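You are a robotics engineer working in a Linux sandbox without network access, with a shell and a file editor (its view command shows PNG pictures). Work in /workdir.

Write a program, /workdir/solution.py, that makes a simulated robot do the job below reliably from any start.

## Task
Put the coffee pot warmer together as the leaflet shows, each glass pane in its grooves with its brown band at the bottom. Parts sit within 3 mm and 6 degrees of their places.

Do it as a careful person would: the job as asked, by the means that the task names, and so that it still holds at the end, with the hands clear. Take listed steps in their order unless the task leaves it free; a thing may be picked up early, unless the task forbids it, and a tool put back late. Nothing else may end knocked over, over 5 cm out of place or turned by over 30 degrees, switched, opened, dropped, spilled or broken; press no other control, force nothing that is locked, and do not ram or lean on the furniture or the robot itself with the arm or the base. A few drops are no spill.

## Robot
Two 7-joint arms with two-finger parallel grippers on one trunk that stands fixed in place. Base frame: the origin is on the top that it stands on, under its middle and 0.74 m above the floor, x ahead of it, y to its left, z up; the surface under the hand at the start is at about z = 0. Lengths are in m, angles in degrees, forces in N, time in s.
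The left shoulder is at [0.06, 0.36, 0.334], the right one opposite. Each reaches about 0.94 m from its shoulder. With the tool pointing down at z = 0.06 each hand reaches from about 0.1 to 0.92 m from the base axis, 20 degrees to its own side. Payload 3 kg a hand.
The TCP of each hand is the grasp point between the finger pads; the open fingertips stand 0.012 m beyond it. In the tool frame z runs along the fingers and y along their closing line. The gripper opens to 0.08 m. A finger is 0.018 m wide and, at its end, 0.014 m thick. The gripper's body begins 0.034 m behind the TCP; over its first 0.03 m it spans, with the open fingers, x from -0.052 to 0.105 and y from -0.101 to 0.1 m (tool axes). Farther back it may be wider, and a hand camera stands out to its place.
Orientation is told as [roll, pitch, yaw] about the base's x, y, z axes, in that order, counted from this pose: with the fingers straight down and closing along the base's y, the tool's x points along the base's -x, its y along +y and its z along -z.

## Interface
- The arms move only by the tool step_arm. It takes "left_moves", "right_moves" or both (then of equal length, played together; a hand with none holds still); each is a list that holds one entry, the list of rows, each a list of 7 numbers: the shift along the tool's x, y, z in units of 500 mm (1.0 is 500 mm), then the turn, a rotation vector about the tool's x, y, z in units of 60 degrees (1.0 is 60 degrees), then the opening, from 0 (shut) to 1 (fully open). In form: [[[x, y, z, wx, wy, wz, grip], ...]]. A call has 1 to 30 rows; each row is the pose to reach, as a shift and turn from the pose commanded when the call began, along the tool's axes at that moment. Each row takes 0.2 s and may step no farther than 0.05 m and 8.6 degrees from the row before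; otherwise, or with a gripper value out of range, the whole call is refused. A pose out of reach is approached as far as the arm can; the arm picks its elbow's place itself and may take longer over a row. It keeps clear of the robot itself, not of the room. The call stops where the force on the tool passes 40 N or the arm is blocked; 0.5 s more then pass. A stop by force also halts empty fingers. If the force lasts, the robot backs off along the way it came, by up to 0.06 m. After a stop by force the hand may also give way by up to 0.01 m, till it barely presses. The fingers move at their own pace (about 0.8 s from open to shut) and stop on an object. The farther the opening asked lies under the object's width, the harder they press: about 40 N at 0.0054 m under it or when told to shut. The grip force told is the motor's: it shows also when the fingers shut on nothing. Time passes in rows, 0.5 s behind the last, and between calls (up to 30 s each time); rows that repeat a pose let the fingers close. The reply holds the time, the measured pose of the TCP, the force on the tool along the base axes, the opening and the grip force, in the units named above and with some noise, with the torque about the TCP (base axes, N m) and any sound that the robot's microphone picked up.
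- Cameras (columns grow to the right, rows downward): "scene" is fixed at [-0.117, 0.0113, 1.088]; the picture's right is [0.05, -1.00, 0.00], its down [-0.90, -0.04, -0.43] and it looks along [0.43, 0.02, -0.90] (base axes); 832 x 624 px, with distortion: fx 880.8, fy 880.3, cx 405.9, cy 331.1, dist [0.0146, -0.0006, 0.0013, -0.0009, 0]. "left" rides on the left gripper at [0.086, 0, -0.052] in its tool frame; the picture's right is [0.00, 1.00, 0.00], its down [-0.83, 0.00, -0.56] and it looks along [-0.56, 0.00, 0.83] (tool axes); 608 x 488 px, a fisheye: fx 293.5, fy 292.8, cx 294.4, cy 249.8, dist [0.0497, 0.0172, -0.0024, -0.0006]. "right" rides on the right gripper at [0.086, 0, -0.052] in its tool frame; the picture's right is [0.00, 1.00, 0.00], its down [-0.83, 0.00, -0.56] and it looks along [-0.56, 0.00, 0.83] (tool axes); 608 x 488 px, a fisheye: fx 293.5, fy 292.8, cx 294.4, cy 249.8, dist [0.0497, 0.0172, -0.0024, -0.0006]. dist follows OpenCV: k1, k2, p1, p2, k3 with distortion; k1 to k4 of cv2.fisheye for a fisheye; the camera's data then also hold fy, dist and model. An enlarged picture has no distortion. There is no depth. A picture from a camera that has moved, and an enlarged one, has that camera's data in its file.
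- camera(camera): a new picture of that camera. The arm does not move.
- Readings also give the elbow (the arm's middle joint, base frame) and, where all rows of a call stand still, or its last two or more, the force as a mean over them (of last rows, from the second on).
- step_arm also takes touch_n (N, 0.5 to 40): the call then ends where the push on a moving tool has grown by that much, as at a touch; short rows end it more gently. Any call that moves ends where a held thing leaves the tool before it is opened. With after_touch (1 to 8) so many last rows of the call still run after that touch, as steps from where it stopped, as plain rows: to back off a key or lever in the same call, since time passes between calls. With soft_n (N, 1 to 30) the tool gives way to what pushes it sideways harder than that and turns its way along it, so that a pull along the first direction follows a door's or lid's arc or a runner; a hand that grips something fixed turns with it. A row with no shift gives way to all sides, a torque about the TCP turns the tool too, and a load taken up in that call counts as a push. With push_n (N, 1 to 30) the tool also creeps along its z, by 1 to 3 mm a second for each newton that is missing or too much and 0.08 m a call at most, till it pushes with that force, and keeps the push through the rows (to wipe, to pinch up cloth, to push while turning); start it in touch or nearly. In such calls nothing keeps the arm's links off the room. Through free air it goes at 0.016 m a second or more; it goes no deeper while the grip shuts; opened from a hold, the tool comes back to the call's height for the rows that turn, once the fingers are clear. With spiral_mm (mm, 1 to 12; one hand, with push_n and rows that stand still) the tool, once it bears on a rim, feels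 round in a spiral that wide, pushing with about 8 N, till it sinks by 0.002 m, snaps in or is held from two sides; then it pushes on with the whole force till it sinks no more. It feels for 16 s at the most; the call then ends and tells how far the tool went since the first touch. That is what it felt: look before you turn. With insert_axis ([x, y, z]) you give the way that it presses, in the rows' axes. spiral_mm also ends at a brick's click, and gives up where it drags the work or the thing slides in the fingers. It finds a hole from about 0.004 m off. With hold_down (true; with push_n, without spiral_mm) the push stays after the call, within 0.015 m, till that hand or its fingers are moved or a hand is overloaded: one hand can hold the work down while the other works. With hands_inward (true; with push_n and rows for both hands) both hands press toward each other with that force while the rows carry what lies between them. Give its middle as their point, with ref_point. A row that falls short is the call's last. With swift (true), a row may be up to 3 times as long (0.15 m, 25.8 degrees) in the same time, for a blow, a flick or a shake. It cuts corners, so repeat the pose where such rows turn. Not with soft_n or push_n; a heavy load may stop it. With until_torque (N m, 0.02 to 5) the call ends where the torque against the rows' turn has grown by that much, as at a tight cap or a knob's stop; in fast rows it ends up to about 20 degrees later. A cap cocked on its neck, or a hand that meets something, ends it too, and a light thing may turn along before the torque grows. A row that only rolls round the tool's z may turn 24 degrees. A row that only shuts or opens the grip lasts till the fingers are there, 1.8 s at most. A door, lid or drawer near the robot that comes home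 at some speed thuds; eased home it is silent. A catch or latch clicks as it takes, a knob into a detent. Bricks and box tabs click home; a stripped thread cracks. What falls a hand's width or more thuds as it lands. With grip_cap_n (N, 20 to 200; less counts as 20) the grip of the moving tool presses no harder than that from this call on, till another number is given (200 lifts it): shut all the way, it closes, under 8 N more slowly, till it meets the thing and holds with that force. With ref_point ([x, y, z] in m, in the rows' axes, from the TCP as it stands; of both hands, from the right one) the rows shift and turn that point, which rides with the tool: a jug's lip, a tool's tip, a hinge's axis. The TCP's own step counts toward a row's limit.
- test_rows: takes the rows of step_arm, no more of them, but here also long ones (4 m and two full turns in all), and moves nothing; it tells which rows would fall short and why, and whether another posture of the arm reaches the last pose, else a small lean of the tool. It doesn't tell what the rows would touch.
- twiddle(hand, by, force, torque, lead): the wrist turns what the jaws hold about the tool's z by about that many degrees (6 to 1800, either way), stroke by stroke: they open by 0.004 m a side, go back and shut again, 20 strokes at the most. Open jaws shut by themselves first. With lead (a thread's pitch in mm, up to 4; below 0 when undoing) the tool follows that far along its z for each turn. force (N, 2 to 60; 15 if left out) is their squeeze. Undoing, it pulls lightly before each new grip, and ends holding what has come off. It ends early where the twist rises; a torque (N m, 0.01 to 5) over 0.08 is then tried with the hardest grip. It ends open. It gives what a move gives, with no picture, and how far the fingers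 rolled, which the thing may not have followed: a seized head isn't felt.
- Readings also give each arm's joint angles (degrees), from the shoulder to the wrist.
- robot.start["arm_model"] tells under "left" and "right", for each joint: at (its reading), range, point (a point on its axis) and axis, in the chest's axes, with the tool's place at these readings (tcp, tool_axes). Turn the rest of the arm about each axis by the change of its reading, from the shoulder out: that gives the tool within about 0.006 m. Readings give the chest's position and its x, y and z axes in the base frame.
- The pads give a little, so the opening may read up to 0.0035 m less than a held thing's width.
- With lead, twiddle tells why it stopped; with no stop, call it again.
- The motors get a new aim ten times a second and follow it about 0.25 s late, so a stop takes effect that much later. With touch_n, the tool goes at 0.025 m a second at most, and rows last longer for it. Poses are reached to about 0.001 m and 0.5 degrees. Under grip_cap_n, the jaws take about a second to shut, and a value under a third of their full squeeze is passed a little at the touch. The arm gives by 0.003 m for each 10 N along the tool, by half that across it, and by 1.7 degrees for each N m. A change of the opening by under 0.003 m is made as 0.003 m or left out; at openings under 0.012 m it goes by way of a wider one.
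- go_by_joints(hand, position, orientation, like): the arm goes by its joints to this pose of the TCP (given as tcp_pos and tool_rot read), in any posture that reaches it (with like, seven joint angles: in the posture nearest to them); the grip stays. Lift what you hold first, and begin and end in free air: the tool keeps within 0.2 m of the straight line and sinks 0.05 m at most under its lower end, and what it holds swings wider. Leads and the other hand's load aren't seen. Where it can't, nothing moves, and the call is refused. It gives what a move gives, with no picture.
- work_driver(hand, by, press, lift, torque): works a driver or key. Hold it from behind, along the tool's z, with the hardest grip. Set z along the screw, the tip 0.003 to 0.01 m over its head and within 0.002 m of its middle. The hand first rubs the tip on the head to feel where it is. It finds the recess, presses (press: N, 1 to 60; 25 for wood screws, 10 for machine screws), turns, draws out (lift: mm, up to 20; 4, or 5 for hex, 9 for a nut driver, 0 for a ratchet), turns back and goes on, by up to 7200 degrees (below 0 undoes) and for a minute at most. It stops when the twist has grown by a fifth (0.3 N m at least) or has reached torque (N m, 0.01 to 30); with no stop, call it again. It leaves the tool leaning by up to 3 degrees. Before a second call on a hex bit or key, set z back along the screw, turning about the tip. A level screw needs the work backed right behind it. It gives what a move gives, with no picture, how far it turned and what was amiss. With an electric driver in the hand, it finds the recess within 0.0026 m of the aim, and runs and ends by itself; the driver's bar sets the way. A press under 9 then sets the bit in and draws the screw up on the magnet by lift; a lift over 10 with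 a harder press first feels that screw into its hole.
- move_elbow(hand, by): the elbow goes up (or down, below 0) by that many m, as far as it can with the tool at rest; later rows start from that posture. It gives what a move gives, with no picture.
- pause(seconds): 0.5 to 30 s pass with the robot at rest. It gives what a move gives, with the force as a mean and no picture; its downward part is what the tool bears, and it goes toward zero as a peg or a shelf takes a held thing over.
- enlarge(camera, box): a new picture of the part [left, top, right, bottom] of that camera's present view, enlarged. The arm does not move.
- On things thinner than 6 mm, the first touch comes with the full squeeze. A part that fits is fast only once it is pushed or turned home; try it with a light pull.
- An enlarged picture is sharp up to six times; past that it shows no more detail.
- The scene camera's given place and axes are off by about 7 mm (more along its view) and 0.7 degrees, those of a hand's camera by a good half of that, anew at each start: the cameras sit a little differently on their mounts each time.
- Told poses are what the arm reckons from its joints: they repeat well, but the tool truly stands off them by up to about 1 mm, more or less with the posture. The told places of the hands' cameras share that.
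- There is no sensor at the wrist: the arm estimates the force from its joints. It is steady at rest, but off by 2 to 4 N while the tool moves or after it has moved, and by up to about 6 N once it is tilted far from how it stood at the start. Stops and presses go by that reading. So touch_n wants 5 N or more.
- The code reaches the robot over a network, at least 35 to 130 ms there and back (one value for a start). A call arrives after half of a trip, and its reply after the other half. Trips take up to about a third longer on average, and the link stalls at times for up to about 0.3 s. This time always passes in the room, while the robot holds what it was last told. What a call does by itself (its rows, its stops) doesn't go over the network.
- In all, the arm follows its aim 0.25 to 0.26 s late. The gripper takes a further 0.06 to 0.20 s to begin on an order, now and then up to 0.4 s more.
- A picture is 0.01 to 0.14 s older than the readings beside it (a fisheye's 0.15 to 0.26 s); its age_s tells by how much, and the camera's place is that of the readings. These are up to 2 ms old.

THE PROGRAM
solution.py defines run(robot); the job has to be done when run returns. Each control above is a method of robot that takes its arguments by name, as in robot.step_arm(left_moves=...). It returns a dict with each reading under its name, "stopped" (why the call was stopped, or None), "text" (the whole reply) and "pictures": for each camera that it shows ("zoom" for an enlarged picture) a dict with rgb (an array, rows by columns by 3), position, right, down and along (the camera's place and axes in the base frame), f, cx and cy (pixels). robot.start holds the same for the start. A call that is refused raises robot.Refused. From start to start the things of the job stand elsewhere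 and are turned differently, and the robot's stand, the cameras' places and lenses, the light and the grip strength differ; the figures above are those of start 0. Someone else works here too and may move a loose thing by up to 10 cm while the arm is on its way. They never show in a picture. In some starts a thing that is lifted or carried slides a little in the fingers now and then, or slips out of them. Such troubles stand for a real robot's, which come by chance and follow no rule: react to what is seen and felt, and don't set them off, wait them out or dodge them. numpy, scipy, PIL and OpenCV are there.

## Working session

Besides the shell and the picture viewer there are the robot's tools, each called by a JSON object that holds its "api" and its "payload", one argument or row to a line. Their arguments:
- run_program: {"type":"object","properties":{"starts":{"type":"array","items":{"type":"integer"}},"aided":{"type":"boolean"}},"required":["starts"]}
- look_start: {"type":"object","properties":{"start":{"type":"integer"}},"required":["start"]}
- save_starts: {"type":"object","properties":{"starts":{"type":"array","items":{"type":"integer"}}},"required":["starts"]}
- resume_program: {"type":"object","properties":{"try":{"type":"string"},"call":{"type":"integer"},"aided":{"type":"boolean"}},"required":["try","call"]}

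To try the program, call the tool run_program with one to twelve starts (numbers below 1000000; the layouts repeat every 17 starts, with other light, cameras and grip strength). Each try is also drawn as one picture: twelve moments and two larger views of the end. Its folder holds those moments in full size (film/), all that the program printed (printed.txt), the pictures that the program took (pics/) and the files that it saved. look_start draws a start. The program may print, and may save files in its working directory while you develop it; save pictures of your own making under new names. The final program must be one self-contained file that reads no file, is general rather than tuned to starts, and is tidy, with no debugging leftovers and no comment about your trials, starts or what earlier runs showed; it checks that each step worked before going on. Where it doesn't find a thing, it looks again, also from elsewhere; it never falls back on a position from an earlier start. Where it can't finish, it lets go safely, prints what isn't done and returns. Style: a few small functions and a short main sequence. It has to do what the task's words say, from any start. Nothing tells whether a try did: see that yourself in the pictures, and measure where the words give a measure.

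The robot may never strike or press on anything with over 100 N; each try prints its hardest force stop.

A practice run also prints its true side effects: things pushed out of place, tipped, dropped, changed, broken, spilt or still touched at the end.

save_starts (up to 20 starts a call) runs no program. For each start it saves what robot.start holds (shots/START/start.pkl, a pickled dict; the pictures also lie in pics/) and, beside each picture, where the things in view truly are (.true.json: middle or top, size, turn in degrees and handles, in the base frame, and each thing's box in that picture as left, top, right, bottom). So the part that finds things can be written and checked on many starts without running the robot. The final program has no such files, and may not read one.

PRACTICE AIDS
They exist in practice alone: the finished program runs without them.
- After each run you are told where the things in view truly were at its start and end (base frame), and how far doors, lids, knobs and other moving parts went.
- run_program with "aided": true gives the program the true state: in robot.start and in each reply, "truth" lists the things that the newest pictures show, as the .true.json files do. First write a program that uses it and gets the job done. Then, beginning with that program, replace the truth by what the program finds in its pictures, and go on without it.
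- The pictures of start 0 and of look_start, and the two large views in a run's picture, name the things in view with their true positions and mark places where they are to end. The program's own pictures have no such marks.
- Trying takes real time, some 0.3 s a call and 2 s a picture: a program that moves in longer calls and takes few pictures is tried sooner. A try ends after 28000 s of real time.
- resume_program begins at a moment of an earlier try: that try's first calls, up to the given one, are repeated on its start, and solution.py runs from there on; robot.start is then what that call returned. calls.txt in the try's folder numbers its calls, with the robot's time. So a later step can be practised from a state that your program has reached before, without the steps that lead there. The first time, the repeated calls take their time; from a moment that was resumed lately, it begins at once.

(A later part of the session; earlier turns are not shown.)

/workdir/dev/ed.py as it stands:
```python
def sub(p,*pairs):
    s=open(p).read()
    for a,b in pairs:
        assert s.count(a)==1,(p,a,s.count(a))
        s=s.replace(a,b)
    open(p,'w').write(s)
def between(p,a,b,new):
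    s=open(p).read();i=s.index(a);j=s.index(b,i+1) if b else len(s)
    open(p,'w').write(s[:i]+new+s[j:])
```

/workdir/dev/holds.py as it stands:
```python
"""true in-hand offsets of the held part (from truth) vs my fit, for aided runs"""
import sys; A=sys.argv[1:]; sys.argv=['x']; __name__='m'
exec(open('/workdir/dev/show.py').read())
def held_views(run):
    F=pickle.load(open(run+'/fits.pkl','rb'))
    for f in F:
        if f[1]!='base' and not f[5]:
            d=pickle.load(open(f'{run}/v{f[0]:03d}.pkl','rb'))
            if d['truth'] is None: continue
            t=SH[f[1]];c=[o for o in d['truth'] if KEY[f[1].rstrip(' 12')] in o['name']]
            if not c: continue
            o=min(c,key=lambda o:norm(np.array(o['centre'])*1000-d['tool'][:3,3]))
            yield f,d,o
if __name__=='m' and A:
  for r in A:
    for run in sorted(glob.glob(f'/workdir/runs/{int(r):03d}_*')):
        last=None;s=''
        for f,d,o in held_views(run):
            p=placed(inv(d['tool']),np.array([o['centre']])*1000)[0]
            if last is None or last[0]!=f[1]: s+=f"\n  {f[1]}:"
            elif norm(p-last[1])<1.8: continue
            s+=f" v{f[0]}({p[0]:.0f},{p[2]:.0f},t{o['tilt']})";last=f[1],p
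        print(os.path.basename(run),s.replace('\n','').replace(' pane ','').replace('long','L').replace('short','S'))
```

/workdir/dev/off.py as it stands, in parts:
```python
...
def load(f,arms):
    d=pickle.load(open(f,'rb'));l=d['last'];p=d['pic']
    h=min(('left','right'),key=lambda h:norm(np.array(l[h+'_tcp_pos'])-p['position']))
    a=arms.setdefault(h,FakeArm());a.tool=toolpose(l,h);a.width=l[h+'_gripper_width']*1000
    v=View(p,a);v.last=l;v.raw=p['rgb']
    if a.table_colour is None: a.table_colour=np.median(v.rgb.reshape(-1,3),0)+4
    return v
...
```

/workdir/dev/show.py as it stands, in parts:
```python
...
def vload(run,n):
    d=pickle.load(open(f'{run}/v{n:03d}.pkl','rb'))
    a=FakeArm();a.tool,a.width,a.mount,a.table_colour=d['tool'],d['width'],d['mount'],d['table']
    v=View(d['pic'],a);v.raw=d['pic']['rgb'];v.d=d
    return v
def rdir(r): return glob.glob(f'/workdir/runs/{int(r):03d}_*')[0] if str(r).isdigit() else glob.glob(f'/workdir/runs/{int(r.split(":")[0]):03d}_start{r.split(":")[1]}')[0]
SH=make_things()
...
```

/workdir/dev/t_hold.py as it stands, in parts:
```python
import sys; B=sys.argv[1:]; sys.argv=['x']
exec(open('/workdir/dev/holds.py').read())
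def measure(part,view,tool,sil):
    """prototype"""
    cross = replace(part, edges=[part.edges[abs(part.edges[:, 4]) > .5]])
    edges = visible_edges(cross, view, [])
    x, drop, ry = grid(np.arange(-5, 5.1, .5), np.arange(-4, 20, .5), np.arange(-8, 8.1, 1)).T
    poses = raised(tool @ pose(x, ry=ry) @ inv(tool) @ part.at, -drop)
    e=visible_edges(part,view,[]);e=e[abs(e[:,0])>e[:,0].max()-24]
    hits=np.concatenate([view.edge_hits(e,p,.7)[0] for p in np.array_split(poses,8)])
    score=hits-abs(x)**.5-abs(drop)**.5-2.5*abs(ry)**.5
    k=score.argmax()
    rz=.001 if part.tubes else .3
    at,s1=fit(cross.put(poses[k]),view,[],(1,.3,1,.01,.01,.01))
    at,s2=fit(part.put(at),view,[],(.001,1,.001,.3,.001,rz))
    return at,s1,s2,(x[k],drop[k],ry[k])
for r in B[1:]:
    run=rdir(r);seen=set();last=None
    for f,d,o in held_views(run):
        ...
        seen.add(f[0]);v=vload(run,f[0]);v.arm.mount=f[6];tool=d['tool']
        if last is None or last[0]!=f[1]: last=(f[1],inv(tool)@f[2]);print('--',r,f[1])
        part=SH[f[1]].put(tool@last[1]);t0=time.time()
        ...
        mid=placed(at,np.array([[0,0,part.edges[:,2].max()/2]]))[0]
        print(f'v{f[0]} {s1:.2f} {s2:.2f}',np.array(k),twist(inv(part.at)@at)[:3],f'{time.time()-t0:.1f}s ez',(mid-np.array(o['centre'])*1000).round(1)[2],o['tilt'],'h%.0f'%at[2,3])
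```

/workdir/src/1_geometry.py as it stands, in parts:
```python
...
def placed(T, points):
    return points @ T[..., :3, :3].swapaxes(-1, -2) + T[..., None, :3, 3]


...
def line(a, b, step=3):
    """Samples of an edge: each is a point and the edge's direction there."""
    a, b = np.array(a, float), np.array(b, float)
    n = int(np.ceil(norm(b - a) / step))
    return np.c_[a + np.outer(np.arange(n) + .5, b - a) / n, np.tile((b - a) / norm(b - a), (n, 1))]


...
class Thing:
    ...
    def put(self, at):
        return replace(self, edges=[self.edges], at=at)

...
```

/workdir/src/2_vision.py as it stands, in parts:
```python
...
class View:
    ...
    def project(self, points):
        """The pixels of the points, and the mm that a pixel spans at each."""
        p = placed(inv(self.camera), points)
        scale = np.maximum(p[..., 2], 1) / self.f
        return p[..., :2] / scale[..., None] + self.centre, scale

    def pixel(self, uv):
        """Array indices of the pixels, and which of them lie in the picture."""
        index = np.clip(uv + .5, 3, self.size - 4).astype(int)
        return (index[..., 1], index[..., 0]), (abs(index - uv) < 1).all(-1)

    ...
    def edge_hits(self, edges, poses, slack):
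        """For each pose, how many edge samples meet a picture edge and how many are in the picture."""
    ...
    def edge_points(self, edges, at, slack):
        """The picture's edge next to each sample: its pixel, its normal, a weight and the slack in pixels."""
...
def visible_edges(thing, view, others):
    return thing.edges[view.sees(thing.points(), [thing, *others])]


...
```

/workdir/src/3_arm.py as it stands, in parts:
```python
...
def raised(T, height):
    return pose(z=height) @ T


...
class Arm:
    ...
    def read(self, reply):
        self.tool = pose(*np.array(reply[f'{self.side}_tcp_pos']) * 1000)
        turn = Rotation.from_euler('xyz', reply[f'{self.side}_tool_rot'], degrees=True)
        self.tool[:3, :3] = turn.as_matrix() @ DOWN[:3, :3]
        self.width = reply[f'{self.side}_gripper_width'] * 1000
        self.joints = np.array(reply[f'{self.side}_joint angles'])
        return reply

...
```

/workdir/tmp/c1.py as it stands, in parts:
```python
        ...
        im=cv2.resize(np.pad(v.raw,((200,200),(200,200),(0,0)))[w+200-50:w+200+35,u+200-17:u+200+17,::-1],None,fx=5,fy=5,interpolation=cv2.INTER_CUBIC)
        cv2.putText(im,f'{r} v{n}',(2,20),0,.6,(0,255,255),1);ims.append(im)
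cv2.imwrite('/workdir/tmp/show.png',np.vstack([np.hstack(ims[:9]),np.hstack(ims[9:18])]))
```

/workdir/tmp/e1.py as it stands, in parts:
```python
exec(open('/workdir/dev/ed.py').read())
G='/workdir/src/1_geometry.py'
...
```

```bash
cd /workdir; export OMP_NUM_THREADS=1; python - <<'EOF'
exec(open('/workdir/dev/ed.py').read())
sub('/workdir/dev/t_hold.py',
("""    e=visible_edges(part,view,[]);e=e[abs(e[:,0])>e[:,0].max()-24]
    hits=np.concatenate([view.edge_hits(e,p,.7)[0] for p in np.array_split(poses,8)])
    score=hits-abs(x)**.5-abs(drop)**.5-2.5*abs(ry)**.5
""","""    e=edges
    hits=np.concatenate([view.edge_hits(e,p,1)[0] for p in np.array_split(poses,8)])
    score=hits-.5*abs(x)-1.2*abs(drop)**.5-2*abs(ry)**.5
"""),
("""        print(f'v{f[0]} {s1""","""        N+=1
        if abs(mid[2]-o['centre'][2]*1000)>1.3 or k[2] or s1<.35: print(r,f[1],f'v{f[0]} {s1"""),
(""";print('--',r,f[1])""",""),
("for r in B[1:]:","N=0\nfor r in B[1:]:"))
open('/workdir/dev/t_hold.py','a').write("print(N)\n")
EOF
python dev/t_hold.py pane 13:5 13:0 13:3 13:1 13:2 13:4 13:6| sed 's/  */ /g'; python dev/t_hold.py bar 13:5 13:0 13:3 13:1 | sed 's/  */ /g'
```

```text
13:5 long pane 1 v43 0.33 0.78 [0.5 0. 0. ] [-0.43 1. -0.23] 0.1s ez 0.2 0 h90
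13:5 long pane 2 v55 0.58 0.44 [ 2.5 -2. -1. ] [-1.23 1.21 2.22] 0.1s ez 7.7 1 h120
13:0 long pane 1 v34 0.58 0.74 [0. 0. 3.] [-3.25 0.6 0.54] 0.1s ez 0.2 4 h119
13:0 long pane 1 v35 0.48 0.61 [-1.5 -2. 0. ] [1.31 0.71 2.31] 0.1s ez 2.4 1 h93
13:0 long pane 1 v36 0.61 0.76 [0. 0. 3.] [-2.9 0.57 -0.04] 0.1s ez -0.1 2 h120
13:0 long pane 1 v37 0.59 0.76 [0. 0. 3.] [-2.96 0.72 -0.09] 0.1s ez -0.2 1 h91
13:0 long pane 1 v38 0.61 0.76 [ 0. -0.5 3. ] [-3.63 0.57 1.24] 0.1s ez 1.4 2 h121
13:0 long pane 1 v39 0.64 0.74 [-1. 0. 2.] [-1.11 0.72 -0.15] 0.1s ez 0.2 0 h89
13:0 long pane 2 v43 0.46 0.68 [0. 0. 0.] [0.19 0.6 0.43] 0.1s ez 1.7 0 h119
13:1 long pane 1 v76 0.41 0.69 [0.5 6.5 0. ] [-0.16 0.17 -7.87] 0.1s ez 1.6 0 h119
13:1 long pane 1 v93 0.62 0.85 [1. 1. 0.] [-0.97 -0.16 -1.36] 0.1s ez 1.5 0 h117
13:1 long pane 1 v95 0.35 0.81 [2. 0.5 0. ] [-1.7 0.15 -0.68] 0.1s ez 2.2 0 h120
13:1 long pane 1 v97 0.43 0.82 [2. 0. 0.] [-1.7 -0.24 -0.64] 0.1s ez 2.6 0 h121
13:1 long pane 1 v99 0.46 0.82 [2. 0. 0.] [-1.61 -0.14 -0.55] 0.1s ez 2.3 0 h120
13:1 long pane 1 v102 0.30 0.77 [1.5 0. 0. ] [-1.27 0.06 -0.4 ] 0.1s ez 2.6 0 h92
13:1 long pane 1 v103 0.51 0.67 [2. 0. 0.] [-2.56 -0.11 0.85] 0.1s ez 4.0 0 h122
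13:2 short pane 1 v51 0.42 0.67 [ 0.5 -2. 0. ] [-0.63 0.64 2.57] 0.1s ez 2.6 0 h92
13:4 short pane 2 v81 0.48 0.69 [4. 0. 0.] [-3.73 0.67 -0.01] 0.1s ez 3.6 0 h93
13:4 short pane 2 v85 0.51 0.70 [3.5 0. 0. ] [-3.77 0.65 0.01] 0.1s ez 3.5 0 h93
174
13:5 long bar v16 0.46 0.53 [-1.5 -1. -2. ] [ 2.36 -0.25 -1.09] 0.1s ez -0.4 4 h116
13:5 long bar v75 0.37 0.27 [-2.5 0. 0. ] [ 1.84 0.63 -1.79] 0.1s ez -25.4 0 h94
13:5 long bar v76 0.37 0.23 [-3.5 1. 0. ] [ 2.52 -0.16 -2.71] 0.1s ez -26.0 0 h82
13:0 long bar v63 0.59 0.75 [2. 0. 0.] [-2.09 0.81 0.02] 0.1s ez -1.5 1 h119
13:3 long bar v79 0.11 0.45 [0.5 7.5 0. ] [-2.76 0.01 -6.78] 0.1s ez -17.7 0 h103
13:3 long bar v80 0.08 0.34 [0. 9.5 0. ] [-1.84 0.05 -9.13] 0.1s ez -20.3 1 h86
17
```

```bash
cd /workdir; export OMP_NUM_THREADS=1; cat > tmp/c2.py <<'EOF'
import sys; sys.argv=['x']
exec(open('/workdir/dev/holds.py').read())
ims=[]
for r,ns,dz in (('13:1',(92,97,103),3),('13:4',(81,),3.5),('13:5',(55,),6.3),('13:0',(43,),0),('13:2',(51,),0)):
    run=rdir(r);F=pickle.load(open(run+'/fits.pkl','rb'));first={}
    for f in F:
        if 'pane' in f[1] and not f[5] and f[1] not in first: first[f[1]]=inv(vload(run,f[0]).d['tool'])@f[2]
    for n in ns:
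        f=[f for f in F if f[0]==n and 'pane' in f[1] and not f[5]][0];v=vload(run,n);v.arm.mount=f[6];t=SH[f[1]].put(raised(v.d['tool']@first[f[1]],-dz))
        e=visible_edges(t,v,[]);e=e[abs(e[:,4])>.5];s='';col=[]
        for c in np.unique(e[:,[0,2]].round(),axis=0):
            k=e[(e[:,[0,2]].round()==c).all(1)]
            found,normal,w,sp=v.edge_points(k,t.at,1);uv,sc=v.project(placed(t.at,k[:,:3]))
            s+=f"{c} hit{v.edge_hits(k,t.at[None],1)[0][0]:.1f} w{w.mean():.2f} off{np.median((found-uv)[:,1]*sc):.2f} | "
            u,w=uv.mean(0).round().astype(int)
            im=cv2.resize(np.pad(v.raw,((200,200),(200,200),(0,0)))[w+200-25:w+200+26,u+200-22:u+200+23,::-1],None,fx=5,fy=5,interpolation=cv2.INTER_CUBIC);cv2.line(im,(0,127),(20,127),(0,0,255),2)
            cv2.putText(im,f'{r} v{n}',(2,20),0,.6,(0,255,255),1);col.append((w,im))
        ims.append(np.vstack([c[1] for c in sorted(col,key=lambda c:c[0])]))
        print(r,n,s)
cv2.imwrite('/workdir/tmp/show.png',np.hstack(ims))
EOF
python tmp/c2.py
```

```text
13:1 92 [-61.   0.] hit8.0 w0.76 off-0.25 | [-61.  68.] hit7.9 w0.91 off0.29 | [61. 68.] hit7.9 w0.94 off-0.30 | 
13:1 97 [-61.   0.] hit6.4 w0.66 off-0.72 | [-61.  68.] hit7.8 w0.92 off-0.23 | [61. 68.] hit7.4 w0.76 off-0.72 | 
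13:1 103 [-61.   0.] hit8.0 w0.92 off-0.38 | [-61.  68.] hit8.0 w0.83 off-0.03 | [61. 68.] hit7.6 w0.95 off-0.30 | 
13:4 81 [-41.   0.] hit7.2 w0.68 off-0.33 | [-41.  68.] hit8.0 w0.87 off-0.39 | [41. 68.] hit7.3 w0.86 off-0.54 | 
13:5 55 [-61.   0.] hit6.1 w0.82 off0.01 | [-61.  68.] hit7.7 w0.71 off0.37 | [61. 68.] hit6.9 w0.94 off0.00 | 
13:0 43 [-61.   0.] hit7.9 w0.93 off0.29 | [-61.  68.] hit6.6 w0.91 off-0.27 | [61. 68.] hit7.4 w0.78 off0.61 | 
13:2 51 [-41.   0.] hit7.2 w0.85 off0.38 | [-41.  68.] hit7.9 w0.94 off0.00 | [41. 68.] hit5.0 w0.71 off-0.02 | 
```

View /workdir/tmp/show.png

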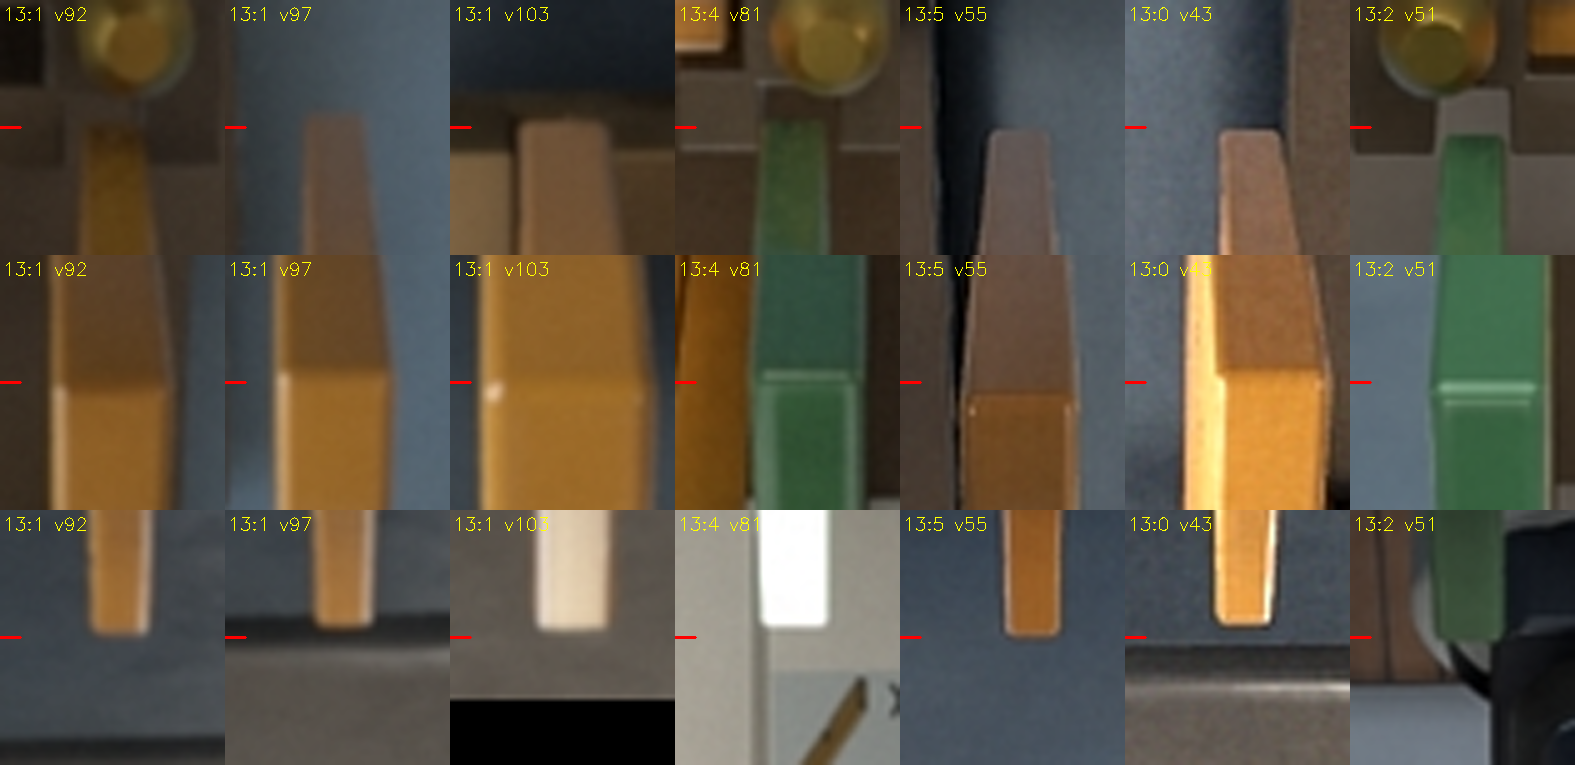

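```bash
cd /workdir; export OMP_NUM_THREADS=1; python - <<'EOF'
exec(open('/workdir/dev/ed.py').read())
sub('/workdir/dev/t_hold.py',
("""    hits=np.concatenate([view.edge_hits(e,p,1)[0] for p in np.array_split(poses,8)])
    score=hits-.5*abs(x)-1.2*abs(drop)**.5-2*abs(ry)**.5
""","""    slope=(cv2.Sobel(view.image, cv2.CV_32F, 0, 1, scale=.25)**2).sum(2)
    steps=cv2.blur(maximum_filter1d(slope/(slope+100),5,axis=0),(3,3))
    hits=steps[view.pixel(view.project(placed(poses,e[:,:3]))[0])[0]].sum(1)
    score=hits-.4*abs(x)-.7*abs(drop)**.5-1.5*abs(ry)**.5
"""),
("if abs(mid[2]-o['centre'][2]*1000)>1.3 or k[2] or s1<.35:","if abs(mid[2]-o['centre'][2]*1000)>1.3 or k[2] or s1<.35 or s2<.5:"),
("if last is None or last[0]!=f[1]: last","if last is None or last[0]!=f[1] or f[0]>max(seen-{f[0]},default=0)+2: last"))
EOF
python dev/t_hold.py pane 13:5 13:0 13:3 13:1 13:2 13:4 13:6| sed 's/  */ /g'; python dev/t_hold.py bar 13:5 13:0 13:3 13:1 | sed 's/  */ /g'; for p in cup tea chim frame; do python dev/t_hold.py $p 13:5 13:0 13:3 13:1 13:2 13:4 13:6 13:7| sed 's/  */ /g'; done
```

```text
13:0 long pane 1 v34 0.58 0.74 [0. 0. 3.] [-3.25 0.6 0.54] 0.1s ez 0.2 4 h119
13:0 long pane 1 v35 0.46 0.70 [-0.5 0. 3. ] [-2.84 0.8 0.75] 0.1s ez 0.7 1 h92
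13:0 long pane 1 v36 0.61 0.76 [0. 0. 3.] [-2.9 0.57 -0.04] 0.1s ez -0.1 2 h120
13:0 long pane 1 v37 0.59 0.76 [0. 0. 3.] [-2.96 0.72 -0.09] 0.1s ez -0.2 1 h91
13:0 long pane 1 v38 0.46 0.74 [0. 0. 3.] [-3.37 0.54 -0.31] 0.1s ez -0.1 2 h120
13:0 long pane 1 v39 0.51 0.75 [0. 0. 3.] [-2.98 0.7 -0.44] 0.1s ez -0.2 0 h89
13:0 long pane 2 v43 0.46 0.68 [0. 0. 0.] [0.19 0.6 0.43] 0.1s ez 1.7 0 h119
13:1 long pane 1 v103 0.35 0.63 [1.5 0.5 0. ] [ 0.96 -0.1 -1.25] 0.1s ez 1.9 0 h120
13:4 short pane 1 v43 0.64 0.74 [ 0. -2.5 0. ] [0.57 0.2 3.04] 0.1s ez 2.5 1 h91
13:4 short pane 2 v77 0.59 0.79 [1.5 3. 1. ] [-3.02 0.8 -2.61] 0.1s ez 0.8 0 h90
13:4 short pane 2 v83 0.62 0.81 [1. 3.5 1. ] [-3.18 0.63 -2.51] 0.1s ez 1.0 0 h90
13:4 short pane 2 v85 0.66 0.79 [2. 2.5 1. ] [-3.4 0.67 -2.33] 0.1s ez 1.2 0 h90
13:4 short pane 2 v87 0.67 0.80 [2. 2.5 1. ] [-3.29 0.64 -2.39] 0.1s ez 0.9 0 h90
174
13:5 long bar v16 0.23 0.52 [-0.5 -1.5 -3. ] [ 0.97 -0.28 -0. ] 0.1s ez 0.7 4 h117
13:0 long bar v63 0.59 0.75 [2. 0. 0.] [-2.09 0.81 0.02] 0.1s ez -1.5 1 h119
17
13:0 cup v16 0.72 0.70 [ 0. 1. -1.] [ 0.83 0.47 -0.89] 0.3s ez -0.3 0 h19
13:7 cup v16 0.62 0.58 [ 0. 2. -1.] [ 0.2 -0.55 -1.33] 0.4s ez -1.0 0 h18
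16
13:3 tealight v24 0.46 0.47 [0. 0. 0.] [-0.65 0.3 0.6 ] 0.2s ez 0.6 0 h118
13:6 tealight v20 0.47 0.50 [ 1. -2. 0.] [-1.65 0.33 2.7 ] 0.1s ez 0.5 0 h121
13:6 tealight v22 0.42 0.42 [ 0.5 -1.5 0. ] [-1.34 -0.11 2.21] 0.1s ez 0.5 2 h119
13:7 tealight v20 0.37 0.41 [0.5 0.5 0. ] [-1.76 0.86 -0.5 ] 0.1s ez 0.5 0 h116
13:7 tealight v24 0.50 0.45 [1.5 0. 0. ] [-2.13 -0.79 0.45] 0.1s ez 1.8 0 h119
19
13:3 chimney v29 0.55 0.53 [ 1.5 -1. -1. ] [-1.27 -0.02 0.9 ] 0.5s ez 0.4 1 h119
13:3 chimney v30 0.65 0.69 [ 1. -1.5 0. ] [-1.6 -0.08 1.64] 0.4s ez 1.4 1 h35
13:1 chimney v27 0.53 0.47 [1. 1.5 0. ] [-0.76 0.4 -1.06] 0.4s ez -1.1 0 h117
23
13:5 frame v70 0.29 0.79 [0.5 6. 0. ] [ 0.57 -0.86 -6.13] 0.6s ez -0.4 1 h112
13:5 frame v71 0.29 0.66 [0.5 6. 0. ] [ 0.42 -1.21 -6.26] 0.5s ez -0.0 0 h98
8
```

```bash
cd /workdir; export OMP_NUM_THREADS=1; python dev/show.py 13:7 20 20r 21 24; cp tmp/show.png tmp/a.png
```

```text
(no output)
```

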